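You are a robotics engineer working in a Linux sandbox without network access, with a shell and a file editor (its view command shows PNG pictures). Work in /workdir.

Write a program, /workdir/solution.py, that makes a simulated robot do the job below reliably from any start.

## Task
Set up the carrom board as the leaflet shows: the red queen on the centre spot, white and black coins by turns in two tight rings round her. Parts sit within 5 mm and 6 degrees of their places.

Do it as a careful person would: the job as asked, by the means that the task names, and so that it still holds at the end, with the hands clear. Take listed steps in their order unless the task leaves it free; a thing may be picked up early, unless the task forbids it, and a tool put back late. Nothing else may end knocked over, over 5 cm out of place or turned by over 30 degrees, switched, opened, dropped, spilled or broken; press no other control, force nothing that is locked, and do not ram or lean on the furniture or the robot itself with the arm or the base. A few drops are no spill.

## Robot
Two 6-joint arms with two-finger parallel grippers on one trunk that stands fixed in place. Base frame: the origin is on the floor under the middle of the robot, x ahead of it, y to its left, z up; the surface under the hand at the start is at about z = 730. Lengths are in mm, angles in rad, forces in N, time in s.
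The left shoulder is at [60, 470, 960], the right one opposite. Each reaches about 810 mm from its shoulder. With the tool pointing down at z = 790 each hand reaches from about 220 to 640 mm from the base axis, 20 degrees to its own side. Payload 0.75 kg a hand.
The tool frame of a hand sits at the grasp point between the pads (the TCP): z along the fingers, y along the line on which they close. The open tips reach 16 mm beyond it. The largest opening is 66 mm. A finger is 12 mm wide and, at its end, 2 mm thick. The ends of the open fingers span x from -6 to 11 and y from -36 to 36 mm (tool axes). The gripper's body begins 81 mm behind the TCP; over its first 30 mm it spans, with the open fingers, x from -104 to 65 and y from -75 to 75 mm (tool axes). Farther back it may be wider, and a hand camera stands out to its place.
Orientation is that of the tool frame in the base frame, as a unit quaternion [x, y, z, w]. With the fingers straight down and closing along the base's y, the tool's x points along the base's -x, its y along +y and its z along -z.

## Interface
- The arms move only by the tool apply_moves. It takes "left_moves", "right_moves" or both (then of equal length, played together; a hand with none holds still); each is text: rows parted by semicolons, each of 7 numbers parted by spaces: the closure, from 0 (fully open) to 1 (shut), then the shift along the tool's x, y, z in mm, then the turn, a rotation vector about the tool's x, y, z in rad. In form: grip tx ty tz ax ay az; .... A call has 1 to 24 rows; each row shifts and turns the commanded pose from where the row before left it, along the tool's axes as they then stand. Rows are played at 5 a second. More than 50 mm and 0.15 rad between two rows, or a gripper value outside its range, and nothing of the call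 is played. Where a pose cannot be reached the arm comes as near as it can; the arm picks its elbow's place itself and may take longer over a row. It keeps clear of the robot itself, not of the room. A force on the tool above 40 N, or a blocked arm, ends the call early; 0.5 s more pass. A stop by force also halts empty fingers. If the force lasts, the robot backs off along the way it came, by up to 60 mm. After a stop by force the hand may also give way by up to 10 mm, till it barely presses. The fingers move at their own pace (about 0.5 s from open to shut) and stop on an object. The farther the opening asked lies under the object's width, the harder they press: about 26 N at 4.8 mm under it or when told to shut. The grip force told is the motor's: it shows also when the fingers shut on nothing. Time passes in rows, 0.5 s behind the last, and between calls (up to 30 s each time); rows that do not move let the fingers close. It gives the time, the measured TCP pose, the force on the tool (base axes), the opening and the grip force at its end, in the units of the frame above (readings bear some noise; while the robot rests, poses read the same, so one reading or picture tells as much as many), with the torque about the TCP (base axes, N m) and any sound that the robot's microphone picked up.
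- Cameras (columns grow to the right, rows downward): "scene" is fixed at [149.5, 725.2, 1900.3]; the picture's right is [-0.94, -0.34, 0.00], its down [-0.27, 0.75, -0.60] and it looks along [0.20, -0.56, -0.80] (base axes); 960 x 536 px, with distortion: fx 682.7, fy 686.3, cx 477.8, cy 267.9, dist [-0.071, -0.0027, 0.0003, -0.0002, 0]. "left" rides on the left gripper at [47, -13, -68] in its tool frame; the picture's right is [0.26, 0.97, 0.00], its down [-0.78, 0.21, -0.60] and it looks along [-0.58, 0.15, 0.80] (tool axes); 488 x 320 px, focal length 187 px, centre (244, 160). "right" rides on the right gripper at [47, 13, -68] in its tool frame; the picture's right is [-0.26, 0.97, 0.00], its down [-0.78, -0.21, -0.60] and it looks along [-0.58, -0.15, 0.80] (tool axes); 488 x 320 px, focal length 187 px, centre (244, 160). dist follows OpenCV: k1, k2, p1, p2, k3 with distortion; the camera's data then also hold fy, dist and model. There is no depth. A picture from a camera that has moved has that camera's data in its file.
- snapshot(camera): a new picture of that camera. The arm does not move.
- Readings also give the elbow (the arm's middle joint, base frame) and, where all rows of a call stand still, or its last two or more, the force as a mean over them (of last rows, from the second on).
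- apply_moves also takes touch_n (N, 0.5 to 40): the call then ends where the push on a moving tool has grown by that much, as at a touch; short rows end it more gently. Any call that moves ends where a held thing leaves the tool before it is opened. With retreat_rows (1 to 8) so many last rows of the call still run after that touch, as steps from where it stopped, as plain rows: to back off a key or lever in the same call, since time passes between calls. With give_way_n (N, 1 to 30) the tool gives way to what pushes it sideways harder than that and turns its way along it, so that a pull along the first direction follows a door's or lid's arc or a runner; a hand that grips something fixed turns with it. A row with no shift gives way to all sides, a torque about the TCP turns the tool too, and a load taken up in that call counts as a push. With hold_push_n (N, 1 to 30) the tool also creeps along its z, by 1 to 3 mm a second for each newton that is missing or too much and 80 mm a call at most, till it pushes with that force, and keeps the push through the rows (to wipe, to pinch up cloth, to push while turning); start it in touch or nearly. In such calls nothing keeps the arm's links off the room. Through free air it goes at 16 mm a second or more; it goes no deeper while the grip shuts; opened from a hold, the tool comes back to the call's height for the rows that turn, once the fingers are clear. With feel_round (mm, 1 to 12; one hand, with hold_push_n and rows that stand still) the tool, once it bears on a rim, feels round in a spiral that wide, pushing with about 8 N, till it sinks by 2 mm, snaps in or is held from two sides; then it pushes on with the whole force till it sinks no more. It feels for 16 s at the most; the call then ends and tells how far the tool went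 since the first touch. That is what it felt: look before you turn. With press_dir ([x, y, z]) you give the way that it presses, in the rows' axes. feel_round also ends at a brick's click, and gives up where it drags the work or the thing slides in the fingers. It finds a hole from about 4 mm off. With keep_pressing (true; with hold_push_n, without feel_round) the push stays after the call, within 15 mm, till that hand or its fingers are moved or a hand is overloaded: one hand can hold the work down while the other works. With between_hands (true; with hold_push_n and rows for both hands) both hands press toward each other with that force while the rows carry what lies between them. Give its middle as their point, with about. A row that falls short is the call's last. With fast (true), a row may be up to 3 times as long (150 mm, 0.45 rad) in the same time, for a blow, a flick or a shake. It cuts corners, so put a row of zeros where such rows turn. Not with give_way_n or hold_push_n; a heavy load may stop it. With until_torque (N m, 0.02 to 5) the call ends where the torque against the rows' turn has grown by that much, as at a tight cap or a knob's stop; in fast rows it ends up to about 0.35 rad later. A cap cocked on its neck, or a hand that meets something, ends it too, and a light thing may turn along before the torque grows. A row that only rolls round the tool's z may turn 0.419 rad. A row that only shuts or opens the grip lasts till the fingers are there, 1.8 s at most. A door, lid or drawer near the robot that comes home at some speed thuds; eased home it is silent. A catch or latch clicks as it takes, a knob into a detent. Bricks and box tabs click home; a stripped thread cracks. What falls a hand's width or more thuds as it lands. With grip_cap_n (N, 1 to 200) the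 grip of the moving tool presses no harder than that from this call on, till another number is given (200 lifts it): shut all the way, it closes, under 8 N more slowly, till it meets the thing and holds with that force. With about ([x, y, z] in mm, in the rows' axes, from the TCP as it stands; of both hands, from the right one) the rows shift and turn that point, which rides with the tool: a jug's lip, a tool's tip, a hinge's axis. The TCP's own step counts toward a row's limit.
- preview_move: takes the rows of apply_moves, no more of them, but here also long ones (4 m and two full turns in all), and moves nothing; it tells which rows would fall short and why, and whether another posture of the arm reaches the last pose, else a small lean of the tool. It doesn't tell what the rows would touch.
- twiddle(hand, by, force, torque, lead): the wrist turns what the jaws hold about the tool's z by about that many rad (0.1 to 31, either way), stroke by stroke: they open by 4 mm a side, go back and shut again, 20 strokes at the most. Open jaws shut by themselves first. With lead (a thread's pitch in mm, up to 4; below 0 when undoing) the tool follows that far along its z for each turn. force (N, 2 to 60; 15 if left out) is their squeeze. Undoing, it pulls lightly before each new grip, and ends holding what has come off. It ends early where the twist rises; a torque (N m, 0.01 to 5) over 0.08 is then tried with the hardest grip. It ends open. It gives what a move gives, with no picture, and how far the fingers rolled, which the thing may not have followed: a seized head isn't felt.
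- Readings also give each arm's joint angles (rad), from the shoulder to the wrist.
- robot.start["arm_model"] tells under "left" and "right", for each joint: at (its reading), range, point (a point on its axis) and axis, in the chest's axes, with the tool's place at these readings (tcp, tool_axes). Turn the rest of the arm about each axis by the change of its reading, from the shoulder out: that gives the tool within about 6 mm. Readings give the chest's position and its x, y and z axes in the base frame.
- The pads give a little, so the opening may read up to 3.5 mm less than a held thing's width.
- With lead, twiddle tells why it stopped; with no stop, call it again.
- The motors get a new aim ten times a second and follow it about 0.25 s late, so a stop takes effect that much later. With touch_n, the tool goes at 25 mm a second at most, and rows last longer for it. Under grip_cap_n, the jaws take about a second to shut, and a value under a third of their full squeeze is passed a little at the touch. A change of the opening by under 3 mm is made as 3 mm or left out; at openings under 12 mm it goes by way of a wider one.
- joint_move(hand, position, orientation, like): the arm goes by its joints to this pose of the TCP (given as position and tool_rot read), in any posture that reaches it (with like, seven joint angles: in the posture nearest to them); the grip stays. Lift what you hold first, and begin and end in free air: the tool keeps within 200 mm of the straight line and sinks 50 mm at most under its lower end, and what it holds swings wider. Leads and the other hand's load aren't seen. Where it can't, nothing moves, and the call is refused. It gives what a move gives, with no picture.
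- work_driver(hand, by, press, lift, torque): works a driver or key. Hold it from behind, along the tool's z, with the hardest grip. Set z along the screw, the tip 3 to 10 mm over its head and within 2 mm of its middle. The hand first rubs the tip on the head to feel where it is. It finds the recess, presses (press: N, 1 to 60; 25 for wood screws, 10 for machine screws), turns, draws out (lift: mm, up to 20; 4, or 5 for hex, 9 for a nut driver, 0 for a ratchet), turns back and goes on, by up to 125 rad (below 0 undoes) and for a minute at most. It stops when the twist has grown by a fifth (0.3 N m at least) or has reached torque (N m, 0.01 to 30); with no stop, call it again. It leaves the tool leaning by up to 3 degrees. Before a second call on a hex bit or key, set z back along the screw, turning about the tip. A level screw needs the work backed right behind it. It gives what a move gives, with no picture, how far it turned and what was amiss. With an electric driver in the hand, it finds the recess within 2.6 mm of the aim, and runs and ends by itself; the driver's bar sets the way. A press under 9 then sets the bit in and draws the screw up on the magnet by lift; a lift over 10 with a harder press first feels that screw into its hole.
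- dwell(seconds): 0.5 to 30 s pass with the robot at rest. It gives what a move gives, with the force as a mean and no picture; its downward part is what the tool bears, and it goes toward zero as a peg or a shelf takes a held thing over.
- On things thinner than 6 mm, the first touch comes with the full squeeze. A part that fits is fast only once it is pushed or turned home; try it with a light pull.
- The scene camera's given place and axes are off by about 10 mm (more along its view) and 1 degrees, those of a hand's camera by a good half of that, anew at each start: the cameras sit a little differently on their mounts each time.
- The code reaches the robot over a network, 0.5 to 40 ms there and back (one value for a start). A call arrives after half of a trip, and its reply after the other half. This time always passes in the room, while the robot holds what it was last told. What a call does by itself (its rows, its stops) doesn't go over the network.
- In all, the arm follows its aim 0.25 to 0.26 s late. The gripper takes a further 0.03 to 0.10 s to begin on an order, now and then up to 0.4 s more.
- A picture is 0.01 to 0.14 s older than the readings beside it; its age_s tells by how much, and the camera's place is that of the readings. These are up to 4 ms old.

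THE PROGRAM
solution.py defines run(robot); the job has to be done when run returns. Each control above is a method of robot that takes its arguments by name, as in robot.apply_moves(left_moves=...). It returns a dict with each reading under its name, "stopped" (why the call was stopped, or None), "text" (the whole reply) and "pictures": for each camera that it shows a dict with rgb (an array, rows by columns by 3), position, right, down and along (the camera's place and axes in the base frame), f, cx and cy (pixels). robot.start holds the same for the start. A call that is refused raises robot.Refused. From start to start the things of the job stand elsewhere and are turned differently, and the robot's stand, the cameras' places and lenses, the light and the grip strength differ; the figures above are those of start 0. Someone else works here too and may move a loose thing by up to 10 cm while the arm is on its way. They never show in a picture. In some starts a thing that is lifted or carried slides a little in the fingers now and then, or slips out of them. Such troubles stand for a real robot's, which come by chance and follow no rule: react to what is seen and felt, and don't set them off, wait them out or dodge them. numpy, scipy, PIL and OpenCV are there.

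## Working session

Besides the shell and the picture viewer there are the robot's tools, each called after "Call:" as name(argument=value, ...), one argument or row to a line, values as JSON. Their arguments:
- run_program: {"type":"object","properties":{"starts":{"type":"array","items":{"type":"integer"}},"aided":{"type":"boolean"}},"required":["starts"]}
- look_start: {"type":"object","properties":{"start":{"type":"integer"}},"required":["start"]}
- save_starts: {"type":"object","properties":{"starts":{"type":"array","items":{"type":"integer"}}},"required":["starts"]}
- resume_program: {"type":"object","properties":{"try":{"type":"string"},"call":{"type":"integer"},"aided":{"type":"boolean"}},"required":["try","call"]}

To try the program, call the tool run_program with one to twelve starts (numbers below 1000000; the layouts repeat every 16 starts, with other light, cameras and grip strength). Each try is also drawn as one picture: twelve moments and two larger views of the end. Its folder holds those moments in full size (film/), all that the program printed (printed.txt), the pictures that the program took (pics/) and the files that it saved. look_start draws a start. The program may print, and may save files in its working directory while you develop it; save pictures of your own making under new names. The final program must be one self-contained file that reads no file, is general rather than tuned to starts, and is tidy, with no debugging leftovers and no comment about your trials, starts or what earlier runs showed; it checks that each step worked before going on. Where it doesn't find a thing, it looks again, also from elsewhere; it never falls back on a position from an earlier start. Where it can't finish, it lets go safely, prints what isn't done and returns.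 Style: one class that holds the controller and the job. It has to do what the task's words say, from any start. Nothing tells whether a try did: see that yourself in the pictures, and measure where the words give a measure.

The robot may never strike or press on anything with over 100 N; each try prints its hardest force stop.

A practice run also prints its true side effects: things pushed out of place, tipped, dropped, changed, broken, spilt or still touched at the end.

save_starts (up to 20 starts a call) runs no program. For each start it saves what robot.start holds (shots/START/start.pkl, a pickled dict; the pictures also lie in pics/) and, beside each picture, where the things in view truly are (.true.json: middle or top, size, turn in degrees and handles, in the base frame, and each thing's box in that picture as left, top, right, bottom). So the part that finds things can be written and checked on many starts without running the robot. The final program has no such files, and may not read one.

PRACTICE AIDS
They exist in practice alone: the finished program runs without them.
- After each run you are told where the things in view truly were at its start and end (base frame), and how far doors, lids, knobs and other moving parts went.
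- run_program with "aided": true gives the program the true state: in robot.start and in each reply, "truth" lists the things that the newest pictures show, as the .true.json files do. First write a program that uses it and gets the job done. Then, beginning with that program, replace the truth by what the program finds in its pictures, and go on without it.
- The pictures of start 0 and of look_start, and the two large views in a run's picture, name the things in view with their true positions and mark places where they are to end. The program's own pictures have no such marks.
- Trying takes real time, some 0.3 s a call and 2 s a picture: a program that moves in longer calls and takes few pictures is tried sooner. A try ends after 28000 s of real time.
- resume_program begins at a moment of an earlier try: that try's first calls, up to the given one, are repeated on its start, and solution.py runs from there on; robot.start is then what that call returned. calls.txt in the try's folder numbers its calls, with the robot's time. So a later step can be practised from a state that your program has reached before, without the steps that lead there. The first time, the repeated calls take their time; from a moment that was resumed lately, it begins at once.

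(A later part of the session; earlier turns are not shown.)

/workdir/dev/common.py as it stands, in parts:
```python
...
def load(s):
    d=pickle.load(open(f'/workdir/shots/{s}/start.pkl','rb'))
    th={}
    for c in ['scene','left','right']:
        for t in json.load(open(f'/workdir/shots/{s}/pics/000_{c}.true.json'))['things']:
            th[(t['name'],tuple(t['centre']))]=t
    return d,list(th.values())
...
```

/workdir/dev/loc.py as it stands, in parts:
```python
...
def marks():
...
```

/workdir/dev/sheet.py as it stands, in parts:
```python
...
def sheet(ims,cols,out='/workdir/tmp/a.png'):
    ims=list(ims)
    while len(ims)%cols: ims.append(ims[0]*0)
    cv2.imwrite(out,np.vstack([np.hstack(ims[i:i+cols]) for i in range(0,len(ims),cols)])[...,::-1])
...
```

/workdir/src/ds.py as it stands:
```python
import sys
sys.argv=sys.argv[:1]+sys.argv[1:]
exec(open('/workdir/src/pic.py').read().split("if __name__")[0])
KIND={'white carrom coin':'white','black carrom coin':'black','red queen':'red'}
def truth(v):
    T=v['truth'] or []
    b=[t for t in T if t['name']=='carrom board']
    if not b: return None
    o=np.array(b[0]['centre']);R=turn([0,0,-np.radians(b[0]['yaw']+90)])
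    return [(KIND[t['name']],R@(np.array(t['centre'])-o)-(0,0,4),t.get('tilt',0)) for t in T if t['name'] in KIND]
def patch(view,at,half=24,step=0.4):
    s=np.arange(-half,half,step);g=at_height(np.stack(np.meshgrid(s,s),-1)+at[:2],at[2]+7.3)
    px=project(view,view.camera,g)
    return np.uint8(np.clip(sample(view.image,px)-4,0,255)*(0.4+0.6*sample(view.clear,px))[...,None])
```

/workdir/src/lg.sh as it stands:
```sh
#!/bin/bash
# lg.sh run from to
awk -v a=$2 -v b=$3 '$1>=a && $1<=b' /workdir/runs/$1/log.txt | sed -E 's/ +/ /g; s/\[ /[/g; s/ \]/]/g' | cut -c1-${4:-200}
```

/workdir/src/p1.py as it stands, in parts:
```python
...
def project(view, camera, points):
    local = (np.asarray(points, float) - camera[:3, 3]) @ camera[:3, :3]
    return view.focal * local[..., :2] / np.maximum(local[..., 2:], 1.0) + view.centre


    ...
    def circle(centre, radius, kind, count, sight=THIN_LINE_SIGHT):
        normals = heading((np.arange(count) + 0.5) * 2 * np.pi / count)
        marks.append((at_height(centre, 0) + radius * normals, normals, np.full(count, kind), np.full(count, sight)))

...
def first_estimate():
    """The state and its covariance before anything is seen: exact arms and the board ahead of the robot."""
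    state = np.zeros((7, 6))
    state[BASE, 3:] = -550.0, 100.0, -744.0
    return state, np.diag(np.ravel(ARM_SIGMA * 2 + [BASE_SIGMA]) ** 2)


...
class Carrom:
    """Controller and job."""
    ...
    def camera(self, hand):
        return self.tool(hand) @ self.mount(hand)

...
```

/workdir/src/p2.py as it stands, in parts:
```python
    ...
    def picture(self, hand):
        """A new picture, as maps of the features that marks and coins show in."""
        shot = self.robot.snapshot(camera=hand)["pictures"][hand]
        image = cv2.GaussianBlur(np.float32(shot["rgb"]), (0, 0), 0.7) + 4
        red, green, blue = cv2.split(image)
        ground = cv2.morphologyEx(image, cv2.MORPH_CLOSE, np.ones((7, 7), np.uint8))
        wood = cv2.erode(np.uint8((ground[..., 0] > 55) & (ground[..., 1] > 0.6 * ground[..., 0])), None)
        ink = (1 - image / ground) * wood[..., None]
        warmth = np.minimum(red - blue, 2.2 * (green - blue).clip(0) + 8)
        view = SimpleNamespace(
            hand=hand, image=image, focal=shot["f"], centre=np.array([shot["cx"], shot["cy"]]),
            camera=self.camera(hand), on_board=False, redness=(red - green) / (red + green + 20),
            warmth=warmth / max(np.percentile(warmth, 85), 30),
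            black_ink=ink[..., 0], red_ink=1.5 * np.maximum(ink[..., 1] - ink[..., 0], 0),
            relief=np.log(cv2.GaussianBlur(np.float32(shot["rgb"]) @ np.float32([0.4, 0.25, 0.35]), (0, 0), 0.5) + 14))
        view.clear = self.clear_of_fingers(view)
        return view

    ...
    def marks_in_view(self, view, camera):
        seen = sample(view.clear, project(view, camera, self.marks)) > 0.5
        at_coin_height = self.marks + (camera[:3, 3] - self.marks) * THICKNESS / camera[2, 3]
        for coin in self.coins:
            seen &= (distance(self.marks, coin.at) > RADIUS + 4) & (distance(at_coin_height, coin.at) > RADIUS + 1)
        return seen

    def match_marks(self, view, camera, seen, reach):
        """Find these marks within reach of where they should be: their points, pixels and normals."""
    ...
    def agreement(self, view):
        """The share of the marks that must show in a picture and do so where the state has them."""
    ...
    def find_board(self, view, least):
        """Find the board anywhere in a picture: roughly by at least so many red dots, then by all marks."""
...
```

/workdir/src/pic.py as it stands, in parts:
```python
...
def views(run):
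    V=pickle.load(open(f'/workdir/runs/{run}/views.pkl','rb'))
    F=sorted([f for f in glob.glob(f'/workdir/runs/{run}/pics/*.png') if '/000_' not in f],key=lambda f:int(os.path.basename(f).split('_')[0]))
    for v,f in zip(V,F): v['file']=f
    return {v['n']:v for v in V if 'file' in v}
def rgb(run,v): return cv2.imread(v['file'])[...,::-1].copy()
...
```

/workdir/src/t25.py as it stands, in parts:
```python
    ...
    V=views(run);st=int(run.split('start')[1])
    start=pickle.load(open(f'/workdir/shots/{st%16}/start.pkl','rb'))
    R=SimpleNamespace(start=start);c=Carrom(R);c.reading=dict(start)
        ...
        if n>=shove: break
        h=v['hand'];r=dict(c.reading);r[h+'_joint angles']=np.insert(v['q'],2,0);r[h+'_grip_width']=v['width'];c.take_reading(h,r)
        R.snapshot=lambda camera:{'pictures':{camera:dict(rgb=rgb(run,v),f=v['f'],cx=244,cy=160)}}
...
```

```bash
cd /workdir/src; cat > t31.py <<'E'
exec(open('ds.py').read())
run=sys.argv[1];V=views(run);st=int(run.split('start')[1])
start=pickle.load(open(f'/workdir/shots/{st%16}/start.pkl','rb'))
R=SimpleNamespace(start=start);c=Carrom(R);c.reading=dict(start);ims=[]
for n in map(int,sys.argv[2:]):
    v=V[n];h=v['hand'];r=dict(c.reading);r[h+'_joint angles']=np.insert(v['q'],2,0);r[h+'_grip_width']=v['width'];c.reading=r;c.held[h]=v['held']
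    R.snapshot=lambda camera:{'pictures':{camera:dict(rgb=rgb(run,v),f=v['f'],cx=244,cy=160)}}
    c.state,c.covariance=first_estimate();view=c.picture(h);best=[0,c.camera(h)]
    def ag(view):
        a=Carrom.agreement(c,view)
        if a>best[0]: best[:]=a,c.camera(h)
        return a
    c.agreement=ag
    ok=c.find_board(view,3);cam=best[1]
    im=np.uint8(np.clip(view.image-4,0,255)*(0.5+0.5*view.clear[...,None]))
    due=c.marks_in_view(view,cam)&(np.linalg.norm(c.marks-cam[:3,3],axis=1)<c.mark_sights)
    pts,px,ac=c.match_marks(view,cam,due,2);good=pts[np.abs(((project(view,cam,pts)-px)*ac).sum(1))<0.9]
    for m in c.marks[due]:
        cv2.circle(im,tuple(int(x) for x in project(view,cam,m).round()),0,(0,255,0) if (np.abs(good-m).sum(1)<1e-6).any() else (255,0,255),-1)
    cv2.putText(im,f'{n} {ok} {best[0]:.2f} {due.sum()}',(5,310),0,0.5,(255,255,0),1);ims.append(im)
sheet(ims,3)
E
python3 t31.py 022_start34 473 475 477 479 481 529
```

```text
(no output)
```

View /workdir/tmp/a.png

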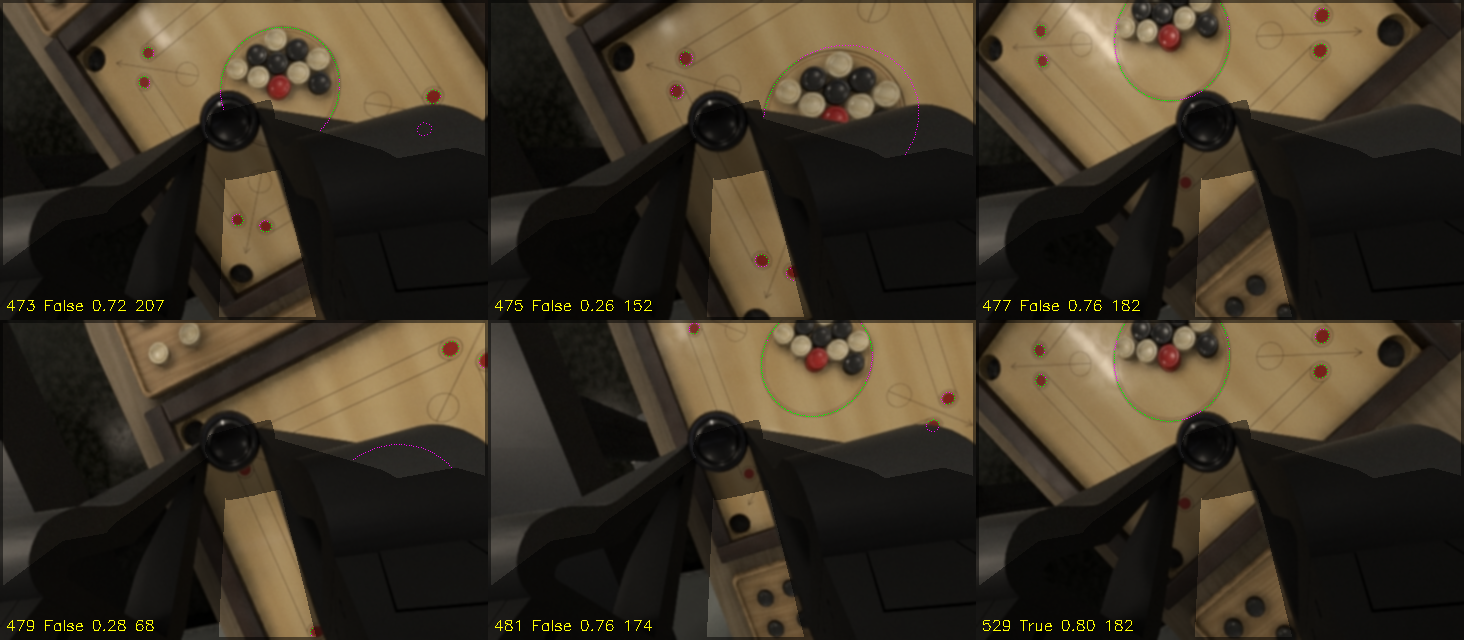

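```bash
cd /workdir/src; cat > t32.py <<'E'
import sys,re,glob,numpy as np
np.set_printoptions(precision=1,suppress=True,linewidth=200)
num=lambda s:[float(x) for x in re.findall(r'-?\d+\.?\d*',s)]
rows=[];picks=[]
for f in sys.argv[1:]:
    L=open(f'/workdir/runs/{f}/log.txt').read().split('\n');ph=None;cur=None
    for i,l in enumerate(L):
        w=l.split()
        if len(w)<2: continue
        if w[1] in('PICK','LAY','ASIDE','DRAG','SEARCH','RECOVER','STATE'):
            if cur: rows.append((f,n0,place,cur,l if w[1]=='STATE' else ''))
            cur=None;ph=w[1]
            if ph=='LAY': cur=[];n0=int(w[0]);place=num(l.split('LAY')[1])[:2]
        elif w[1]=='look': h=num(l.split('heel')[1])
        elif w[1]=='coin':
            r=num(l.split('rel')[1])
            if ph=='LAY': cur.append((h[2],h[4],r[0]))
        elif w[1]=='opening' and ph=='PICK' and w[3]=='0.0' and h[4]>25: picks.append((f,w[0],h[4],r[0],h[2],w[4]))
print(len(rows),'lays')
Z=[]
for f,n0,place,cur,st in rows:
    a=np.array(cur[1:])
    if not len(a): continue
    a=a[a[:,2]<26]
    if not len(a): continue
    Z+=list(a)
    if a[:,0].max()>2.5 and a[:,2].min()<20: print(f,n0,place,' '.join('%.0f/%.0f/%.0f'%tuple(x) for x in a))
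Z=np.array(Z)
for lo,hi in((0,20),(20,25),(25,30),(30,35),(35,45)):
    for zl,zh in((-9,1),(1,2.5),(2.5,4),(4,9)):
        a=Z[(Z[:,1]>=lo)&(Z[:,1]<hi)&(Z[:,0]>=zl)&(Z[:,0]<zh)]
        if len(a): print('tilt',lo,hi,'z',zl,zh,len(a),'rel',np.percentile(a[:,2],[0,5,50,95]))
print(*picks,sep='\n')
E
python3 t32.py $(cd ../runs; ls -d 016_* 018_* 020_* 022_*)
```

```text
367 lays
016_start9 341 [30.8, 0.0] 4/25/16 5/32/14 5/34/15 5/35/15
016_start9 493 [-46.2, 26.7] 2/19/22 3/20/19 2/21/18
016_start9 670 [30.8, -53.3] 1/23/24 2/26/18 3/28/18 2/28/18
018_start6 353 [-15.4, 26.7] 4/20/16 5/22/12 5/22/12
020_start13 1008 [-46.2, -26.7] 4/19/16 4/21/15 5/22/15
022_start25 116 [46.2, 26.7] 2/25/21 3/33/16 3/37/16 2/39/16 2/39/16 2/39/16 2/40/16 1/40/18 0/40/18 -0/40/18
022_start25 392 [30.8, 0.0] 4/25/17 5/30/14 5/31/14 5/31/13 5/31/14 5/32/14 4/31/14 4/31/14 4/31/14 4/32/14 4/31/14 4/31/14
022_start38 109 [46.2, 26.7] 4/25/15 4/27/14 3/29/14 3/29/14 3/29/14 3/29/14 3/29/14 2/29/15 2/29/15 2/29/15 2/29/16 2/29/15
022_start38 216 [0.0, 53.3] 4/23/16 4/24/16 4/24/16 4/24/16 4/24/17 4/24/18 4/24/16 3/24/16 3/24/18 4/24/17 4/24/17 3/24/18
022_start41 83 [30.8, 53.3] 5/26/17 6/34/14 5/38/14 5/39/14 5/40/14 5/40/14 4/40/14 4/40/15 4/40/15 4/40/15 4/40/15 3/40/15
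022_start41 125 [46.2, 26.7] 6/26/13 6/32/10 6/36/9 6/38/9 6/38/9 6/39/9 6/39/9 5/39/10 5/39/10 5/39/9 5/39/10 5/39/10
tilt 0 20 z -9 1 655 rel [22.8 24.7 25.2 25.8]
tilt 0 20 z 1 2.5 69 rel [22.1 22.7 24.5 25.4]
tilt 0 20 z 2.5 4 7 rel [22.1 22.1 23.3 24.5]
tilt 0 20 z 4 9 3 rel [15.7 15.7 16.  20.4]
tilt 20 25 z -9 1 79 rel [20.6 23.5 24.7 25.3]
tilt 20 25 z 1 2.5 28 rel [19.6 19.7 22.1 24.5]
tilt 20 25 z 2.5 4 14 rel [15.9 16.  17.1 20. ]
tilt 20 25 z 4 9 8 rel [12.3 12.4 15.4 19.5]
tilt 25 30 z -9 1 41 rel [19.4 21.  24.  24.8]
tilt 25 30 z 1 2.5 20 rel [15.2 15.2 18.6 22. ]
tilt 25 30 z 2.5 4 11 rel [14.5 14.5 14.5 22.9]
tilt 25 30 z 4 9 3 rel [13.2 13.2 13.7 16.4]
tilt 30 35 z -9 1 22 rel [18.  18.9 21.1 23.9]
tilt 30 35 z 1 2.5 15 rel [17.9 17.9 18.2 21. ]
tilt 30 35 z 2.5 4 1 rel [16.4 16.4 16.4 16.4]
tilt 30 35 z 4 9 14 rel [ 9.8 12.1 14.1 14.6]
tilt 35 45 z -9 1 15 rel [17.7 17.9 21.  22.7]
tilt 35 45 z 1 2.5 6 rel [15.9 15.9 16.1 17.4]
tilt 35 45 z 2.5 4 6 rel [14.9 14.9 15.  15.9]
tilt 35 45 z 4 9 16 rel [ 9.   9.   9.6 14.3]
('022_start41', '170', 40.7, 5.9, -1.6, '0.0')
```

```bash
cd /workdir/src; ./lg.sh 022_start38 545 562 190; grep -n "DRAG\|STATE" ../runs/022_start38/log.txt | sed -n 1,22p | cut -c1-150
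```

```text
545 drive l 9 goal [-110. 350. 90.] err [-0.4 -0.3 2.7] dq [-208 -406 698 92 -115 -415] lag [-4 -36 2 6 -8 -10]
546 drive r 12 goal [-13.8 -20.8 90.] err [0.9 -0.7 0.7] dq [401 509 -935 -179 352 486] lag [6 -10 -8 2 1 1]
547 look 1 heel [-12.8 -21.8 89.] [55.2 19.] corr [0.2 -0.3 -1.8]
547 seen w60.7,-0.6,0(1.0) w-31.8,52.8,0(0.9) w28.2,0.6,0(0.9) b14.9,27.3,-0(0.8) w29.8,53.5,0(0.8) b45.2,25.0,-0(0.7) b-1.9,51.6,-0(0.6)
547 STATE w1.0 b2.0 b2.6 b0.8 w1.1 w1.2 w2.6 - - - - - - - - - - - - | loose 
547 ASIDE left
548 drive r 12 goal [-70. -260. 90.] err [0.8 2.4 2.8] dq [-397 -509 931 183 -345 -493] lag [-6 -46 16 13 -13 -17]
550 drive l 24 goal [-139.6 102.8 10.] err [2.8 -0.2 0.8] dq [453 525 -674 -149 109 438] lag [2 -10 -4 9 -1 -4]
551 look 1 heel [-136.4 102.4 10.7] [-69.2 17.5] corr [0.5 -0.2 -0.2]
552 drive l 2 goal [-137.1 96.3 0.] err [3.7 -2.2 9.4] dq [10 21 0 0 -42 0] lag [6 3 11 7 -9 -5]
553 drive l 1 goal [-137.1 96.3 0.] err [3.2 -2.1 8.2] dq [2 15 0 0 4 0] lag [7 10 11 5 1 -3]
554 drive l 1 goal [-137.1 96.3 0.] err [3.2 -2.1 8.2] dq [1 13 0 0 5 0] lag [8 15 11 5 6 -3]
555 STOP the left arm: a move fell short [-133.4 93.6 9.3]
555 RECOVER
558 drive r 13 goal [-141.7 70. 110.] err [0.8 0.7 1.2] dq [640 343 -674 -167 264 459] lag [6 -17 8 0 -13 7]
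559 look 1 heel [-141.2 70.9 110.6] [70.3 18.9] corr [-0.3 0.2 -0.6]
559 seen w-31.2,52.6,-0(0.7) b-1.5,51.8,-0(0.5) b15.2,27.5,-0(0.4)
560 drive r 5 goal [-13.9 -20.8 90.] err [1.3 0.1 -0.1] dq [-247 169 -251 -11 78 25] lag [0 -18 6 -1 -7 7]
561 look 1 heel [-12.1 -21.6 89.8] [55.5 19.] corr [0.5 -0.9 -0.]
561 seen w28.1,0.6,0(1.0) w60.7,-0.7,0(0.9) w-31.8,52.8,0(0.9) b15.0,27.3,-0(0.8) w29.8,53.5,0(0.8) b45.2,25.0,-0(0.8) b-2.0,51.7,-0(0.7)
561 STATE w1.0 b1.9 b2.6 b0.8 w1.1 w1.2 w2.7 - - - - - - - - - - - - | loose 
561 SEARCH black 3 [-51.8 -349.5 -10.8]
562 drive r 16 goal [-70.9 -365.6 110.] err [1.3 0.5 0.4] dq [-626 -593 997 183 -317 -526] lag [-5 -48 13 16 -2 -12]
42:52 STATE - - - - - - - - - - - - - - - - - - - | loose 
115:101 STATE w0.9 - - - - - - - - - - - - - - - - - - | loose bbbbbbbbbrwwwwwwww
177:144 STATE w0.8 b8.2 - - - - - - - - - - - - - - - - - | loose bbbbbbbbrwwwwwwww
178:144 DRAG black [40.9 20.5 -0.1] [ 46.2  26.7   0. ]
195:158 STATE w0.9 b7.1 - - - - - - - - - - - - - - - - - | loose bbbbbbbbrwwwwwwww
196:158 DRAG black [41.6 21.3 -0.1] [ 46.2  26.7   0. ]
217:176 STATE w0.9 b4.8 - - - - - - - - - - - - - - - - - | loose bbbbbbbbrwwwwwwww
218:176 DRAG black [43.2 22.9 -0.1] [ 46.2  26.7   0. ]
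235:190 STATE w1.1 b4.4 - - - - - - - - - - - - - - - - - | loose bbbbbbbbrwwwwwwww
236:190 DRAG black [43.4 23.3 -0.1] [ 46.2  26.7   0. ]
255:206 STATE w0.9 b2.9 - - - - - - - - - - - - - - - - - | loose bbbbbbbbrwwwwwwww
321:251 STATE w1.0 b2.9 b6.0 - - - - - - - - - - - - - - - - | loose bbbbbbbrwwwwwwww
322:251 DRAG black [-3.  48.2 -0.2] [  0.   53.3   0. ]
339:265 STATE w0.9 b3.0 b4.9 - - - - - - - - - - - - - - - - | loose bbbbbbbrwwwwwwww
340:265 DRAG black [-2.1 48.9 -0.1] [  0.   53.3   0. ]
369:291 STATE w0.9 b3.0 b4.0 - - - - - - - - - - - - - - - - | loose bbbbbbbrwwwwwwww
370:291 DRAG black [-1.9 49.8 -0.1] [  0.   53.3   0. ]
387:305 STATE w1.0 b3.0 b2.6 - - - - - - - - - - - - - - - - | loose bbbbbbbrwwwwwwww
399:312 STATE w0.9 b2.9 b3.0 - - - - - - - - - - - - - - - - | loose bbbbbbbrwwwwwwww
437:339 STATE w1.0 b2.4 b2.4 b0.7 - - - - - - - - - - - - - - - | loose bbbbbbrwwwwwwww
484:376 STATE w1.0 b2.4 b2.9 b0.8 - - - - - - - - - - - - - - - | loose 
549:421 STATE w0.8 b2.4 b2.8 b0.6 w1.1 - - - - - - - - - - - - - - | loose bbbbbbrwwwwwww
```

```bash
cd /workdir/src; ./lg.sh 022_start38 144 176 190; python3 - <<'E'
exec(open('ds.py').read())
np.set_printoptions(precision=3)
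V=views('022_start38')
for n,v in V.items():
    if v['hand']=='left' and v['phase']=='aside' and v['held']: print(n,v['q'],v['state'][0],v['state'][6][2:])
start=pickle.load(open('/workdir/shots/6/start.pkl','rb'));print(start['arm_model']['left']['range'])
E
grep -n "^55[2-5]" ../runs/022_start38/calls.txt | cut -c1-400
```

```text
144 look 1 heel [-15.5 -21.1 87.5] [55.5 18.4] corr [-0.3 -0. -1.]
144 seen b40.9,20.5,-0(0.8) w30.0,53.3,0(0.6)
144 STATE w0.8 b8.2 - - - - - - - - - - - - - - - - - | loose bbbbbbbbrwwwwwwww
144 DRAG black [40.9 20.5 -0.1] [46.2 26.7 0.]
145 drive r 11 goal [26.9 6.8 29.9] err [0.2 -2.5 -2.] dq [3 177 -107 7 -249 169] lag [3 -4 -28 0 13 3]
146 look 1 heel [28.2 3.8 28.8] [44.6 28.1] corr [1. -0.6 0.9]
146 coin [40.6 20.7 -0.2] rel [20.7 3.3 -29.] sup 0.56
147 drive r 5 goal [34.5 14.7 15.8] err [1.6 3.1 3.7] dq [11 32 0 0 -93 0] lag [3 -7 -6 0 -5 3]
148 look 1 heel [36.4 17. 18.7] [44.7 32.] corr [0.3 -0.7 -0.8]
149 drive r 1 goal [36.3 16.5 11.8] err [-0.3 0.5 2.] dq [0 11 0 0 -10 0] lag [-2 1 -18 0 4 3]
150 look 1 heel [36.3 16.8 13.9] [44.6 32.2] corr [0.3 -0.1 0.1]
151 drive r 1 goal [36.7 16.8 4.8] err [1.3 0.7 1.4] dq [0 16 0 0 -19 0] lag [3 -3 -16 0 4 1]
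152 look 1 heel [38.2 17.6 6.7] [44.3 32.8] corr [0.2 0.1 0.4]
153 drive r 4 goal [43.2 23. 5.2] err [0.9 1.3 0.7] dq [4 11 0 0 -52 0] lag [0 -7 -7 11 -4 -6]
154 look 1 heel [44.4 24. 5.8] [44.1 35.3] corr [0.3 -0.4 -0.1]
155 drive r 1 goal [44.4 24. 5.8] err [-0.3 0.3 0.1] dq [0 0 0 0 0 0] lag [0 -12 -8 2 0 -1]
156 drive r 8 goal [44.2 24.3 35.8] err [0.1 -0.6 1.2] dq [-2 -52 0 0 56 0] lag [-2 -52 -12 5 6 -6]
157 drive r 4 goal [-13.8 -20.8 90.] err [-1.8 -0.9 -3.] dq [-17 -189 104 8 386 -183] lag [3 -55 0 1 -3 -5]
158 look 1 heel [-16.4 -21.8 86.1] [55.8 18.1] corr [-0.8 -0. -1.]
158 seen b41.6,21.3,-0(0.7) w29.9,53.3,0(0.6)
158 STATE w0.9 b7.1 - - - - - - - - - - - - - - - - - | loose bbbbbbbbrwwwwwwww
158 DRAG black [41.6 21.3 -0.1] [46.2 26.7 0.]
159 drive r 9 goal [27.7 7.6 29.9] err [0.2 -0.9 -0.7] dq [4 184 -125 4 -244 175] lag [1 -5 -22 2 8 0]
160 look 1 heel [28.2 7.2 29.9] [44.7 28.2] corr [0.2 0.5 0.6]
160 coin [41.4 21.3 -0.] rel [19.3 0.7 -29.9] sup 0.54
161 drive r 5 goal [35.3 15.4 16.] err [0.8 0.6 -0.4] dq [7 33 0 0 -88 0] lag [3 -13 0 3 -10 3]
162 look 1 heel [36.4 15.9 16.2] [44.8 31.3] corr [0.3 -0.1 0.6]
163 drive r 1 goal [37.1 17.1 12.] err [-2.7 -0.9 -3.9] dq [1 8 0 0 -16 0] lag [2 -14 0 3 -17 3]
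164 look 1 heel [35.1 15.9 8.5] [44.8 31.] corr [0.7 -0.3 0.5]
165 drive r 2 goal [37.4 17.5 5.] err [-0.8 1. 0.3] dq [1 9 0 0 -25 0] lag [3 -11 2 -6 -10 6]
166 look 1 heel [36.7 18.3 5.5] [44.7 31.9] corr [0.1 -0.2 0.2]
167 drive r 4 goal [41.1 23.1 4.1] err [-0.6 -1.5 1.3] dq [4 9 0 0 -44 0] lag [5 -2 -5 -6 -11 8]
168 look 1 heel [40.6 21.2 5.2] [44.5 33.5] corr [0.1 -0.4 -0.1]
169 drive r 3 goal [41.5 23.4 4.8] err [1.4 -0.5 0.4] dq [2 3 0 0 -14 0] lag [4 -5 0 8 -8 -2]
170 look 1 heel [42.5 23.3 5.3] [44.4 34.2] corr [-0.3 0.4 0.1]
171 drive r 1 goal [41.7 23.6 5.] err [-0.8 0.3 0.2] dq [1 0 0 0 3 0] lag [5 -11 2 -4 -4 6]
172 look 1 heel [40.9 24. 5.3] [44.6 33.9] corr [0.1 0. 0.2]
173 drive r 1 goal [40.9 24. 5.3] err [-0.4 -0.2 -0.4] dq [0 0 0 0 0 0] lag [0 -12 -9 2 -2 1]
174 drive r 8 goal [40.6 23.8 34.9] err [-0.6 -1.2 -1.5] dq [-2 -52 0 0 55 0] lag [-2 -57 -8 7 -1 -6]
175 drive r 4 goal [-13.8 -20.8 90.] err [0.1 -0.5 -1.5] dq [-16 -204 134 -4 334 -172] lag [-1 -57 5 -1 -1 -4]
176 look 1 heel [-14.2 -20.8 88.4] [55.6 18.7] corr [-0.5 0.5 -0.1]
176 seen w29.9,53.4,0(0.7) b43.2,22.9,-0(0.7)
176 STATE w0.9 b4.8 - - - - - - - - - - - - - - - - - | loose bbbbbbbbrwwwwwwww
176 DRAG black [43.2 22.9 -0.1] [46.2 26.7 0.]
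68 [0.794 0.899 1.147 0.213 0.831 2.606] [ 0.023  0.018 -0.029 -0.042  0.009  0.033] [   0.008 -587.534   82.043 -743.584]
351 [0.824 0.963 1.014 0.201 0.892 2.627] [ 0.019  0.018 -0.03  -0.042  0.012  0.034] [   0.017 -588.      99.216 -744.031]
380 [0.796 0.895 1.143 0.197 0.833 2.623] [ 0.018  0.016 -0.022 -0.031  0.007  0.025] [   0.007 -588.7     80.135 -743.867]
432 [0.798 0.892 1.152 0.202 0.829 2.618] [ 0.019  0.017 -0.027 -0.034  0.011  0.029] [   0.006 -589.236   80.736 -744.249]
478 [0.796 0.899 1.14  0.202 0.836 2.62 ] [ 0.02   0.016 -0.026 -0.034  0.011  0.029] [   0.006 -589.219   80.368 -744.255]
522 [0.845 1.058 0.817 0.176 0.995 2.656] [ 0.02   0.016 -0.025 -0.034  0.011  0.03 ] [   0.107 -590.936   80.005 -744.483]
551 [0.792 0.908 1.122 0.201 0.831 2.616] [ 0.02   0.017 -0.027 -0.037  0.017  0.031] [   0.007 -591.438   81.545 -743.573]
652 [0.794 0.908 1.131 0.208 0.831 2.613] [ 0.02   0.016 -0.025 -0.036  0.012  0.032] [   0.005 -591.052   82.37  -743.301]
846 [0.791 0.906 1.129 0.208 0.834 2.616] [ 0.018  0.009 -0.016 -0.033  0.006  0.028] [   0.004 -592.699   81.171 -744.455]
885 [0.792 0.911 1.121 0.204 0.843 2.616] [ 0.019  0.011 -0.014 -0.031  0.002  0.027] [   0.005 -592.793   81.263 -744.519]
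925 [0.791 0.915 1.115 0.204 0.848 2.615] [ 0.02   0.009 -0.014 -0.031  0.002  0.028] [   0.005 -592.826   81.013 -744.537]
1021 [0.785 0.909 1.124 0.204 0.845 2.613] [ 0.019  0.01  -0.014 -0.033  0.002  0.029] [   0.004 -593.661   80.241 -744.593]
[[-3.05433, 3.05433], [-1.81514, 1.22173], [0.0, 0.0], [0.03491, 3.10669], [-3.05433, 3.05433], [-1.8326, 2.19911], [-3.05433, 3.05433]]
552:552 646.0 s apply_moves
553:553 646.9 s apply_moves
554:554 647.9 s apply_moves
555:555 649.0 s apply_moves
```

```bash
cd /workdir/src; ./lg.sh 022_start38 519 528 190;  ./lg.sh 022_start38 650 660 190; python3 pic.py 022_start38 fo 547 551 559 652 152 154 168 172; ls ../runs/022_start38/ | head; tail -5 ../runs/022_start38/printed.txt | cut -c1-300
```

```text
519 drive r 2 goal [-70. -260. 90.] err [1.9 2.2 2.1] dq [-114 -103 183 55 -35 -175] lag [-7 -43 11 9 -5 -8]
521 drive l 27 goal [-140.2 102.6 10.] err [1.5 -0.4 0.] dq [599 506 -1015 -262 502 516] lag [1 -13 2 9 -7 -5]
522 look 0 heel [-138.7 102.1 10.] [-66.1 17.1] corr [0. 0. 0.]
522 RECOVER
523 drive l 8 goal [-138.7 102.1 42.] err [-4.2 3.9 -9.3] dq [-1 -55 0 0 49 0] lag [-1 -64 3 3 -10 -3]
524 drive l 20 goal [-216.2 522.7 185.5] err [-0.6 0.8 0.6] dq [-818 -1045 1212 184 -73 -715] lag [0 -31 -2 4 3 0]
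525 drive r 7 goal [-130.5 -272.7 185.5] err [1.8 -1.6 2.1] dq [-28 -314 75 -44 289 -73] lag [1 -38 11 5 -3 0]
526 drive r 8 goal [-80. -90. 166.] err [0.6 0.9 1.6] dq [407 302 -252 216 -226 189] lag [2 -12 -2 9 -7 -2]
527 find_board True [-3. -571.7 96.1 -743.8]
527 mount True [43.6 16.6 -72.3] [0. 0. 0.2 0. 0.1 -0. 0. -0.2 -0. -0.2 -0.1 -0.1 0. 0.2 0.2 0.3 -0.1 0.1 -0.6 -0. -0. 0.1 0.1 -0.2]
528 drive r 6 goal [-60. -60. 130.] err [1.8 0.3 2.4] dq [96 284 -368 -273 28 384] lag [6 -13 1 -1 -5 7]
651 drive l 24 goal [-139.6 102.8 10.] err [-1.1 -0.3 -1.6] dq [575 107 -208 -46 88 92] lag [-1 -8 -17 3 9 -1]
652 look 1 heel [-139.7 103.4 7.8] [-69.3 17.3] corr [1. 0.8 -0.6]
653 drive l 3 goal [-137.1 96.3 0.] err [1.8 -0.3 0.3] dq [7 18 0 0 -52 0] lag [2 -12 -3 5 -4 -5]
654 opening l 44.0 43.7 0.1
655 drive l 8 goal [-138.2 104.9 36.] err [-0.1 0.4 -2.8] dq [-11 -70 0 0 112 0] lag [-3 -55 -5 2 5 -3]
656 look 1 heel [-139. 104.6 33.7] [-69.3 17.4] corr [-0.7 -0.7 0.5]
656 coin [-132.9 90.8 -0.2] rel [15. 0.8 -33.9] sup 0.67
656 PICK right red [-132.9 90.8 -0.2] [68.2 18.9] t 777.4 595
657 drive l 10 goal [-110. 350. 90.] err [-0.1 1. 1.3] dq [-448 -473 671 149 -158 -448] lag [-1 -39 1 0 0 -1]
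658 drive r 16 goal [-138.7 76.5 29.8] err [-0.7 0.2 0.3] dq [651 513 -727 -166 190 488] lag [5 -11 -5 -2 -2 5]
659 look 1 heel [-139.3 75.9 29.3] [68.2 16.8] corr [0.1 -0.7 -0.8]
659 coin [-132.9 90.5 -0.5] rel [15.9 -0.5 -29.8] sup 0.62
660 drive r 3 goal [-136.8 80.8 10.5] err [0.6 -0.4 0.7] dq [4 36 0 0 -59 0] lag [6 -12 1 0 -13 1]
calls.txt
film
film.png
log.txt
pics
printed.txt
solution.py
views.pkl
Beginning anew: the board is not where it was.
Beginning anew: the left arm: a move fell short.
Beginning anew: the board is not where it was.
The board is set up; no coin is more than 1.5 mm off.
calls 1053 real 934 err w0.9 b1.0 b1.3 b0.8 w1.1 w0.9 w0.6 w0.6 r1.5 b0.6 b0.9 b1.0 b0.7 w0.2 w1.0 w0.6 b0.7 b0.8 w0.8 | search52 search54 drag144 drag158 drag176 drag190 SHOVE216:8 drag251 drag265 drag291 recover307 SHOVE348:25 recover351 search384 search387 SHOVE518:60 recover522 recover555 search
```

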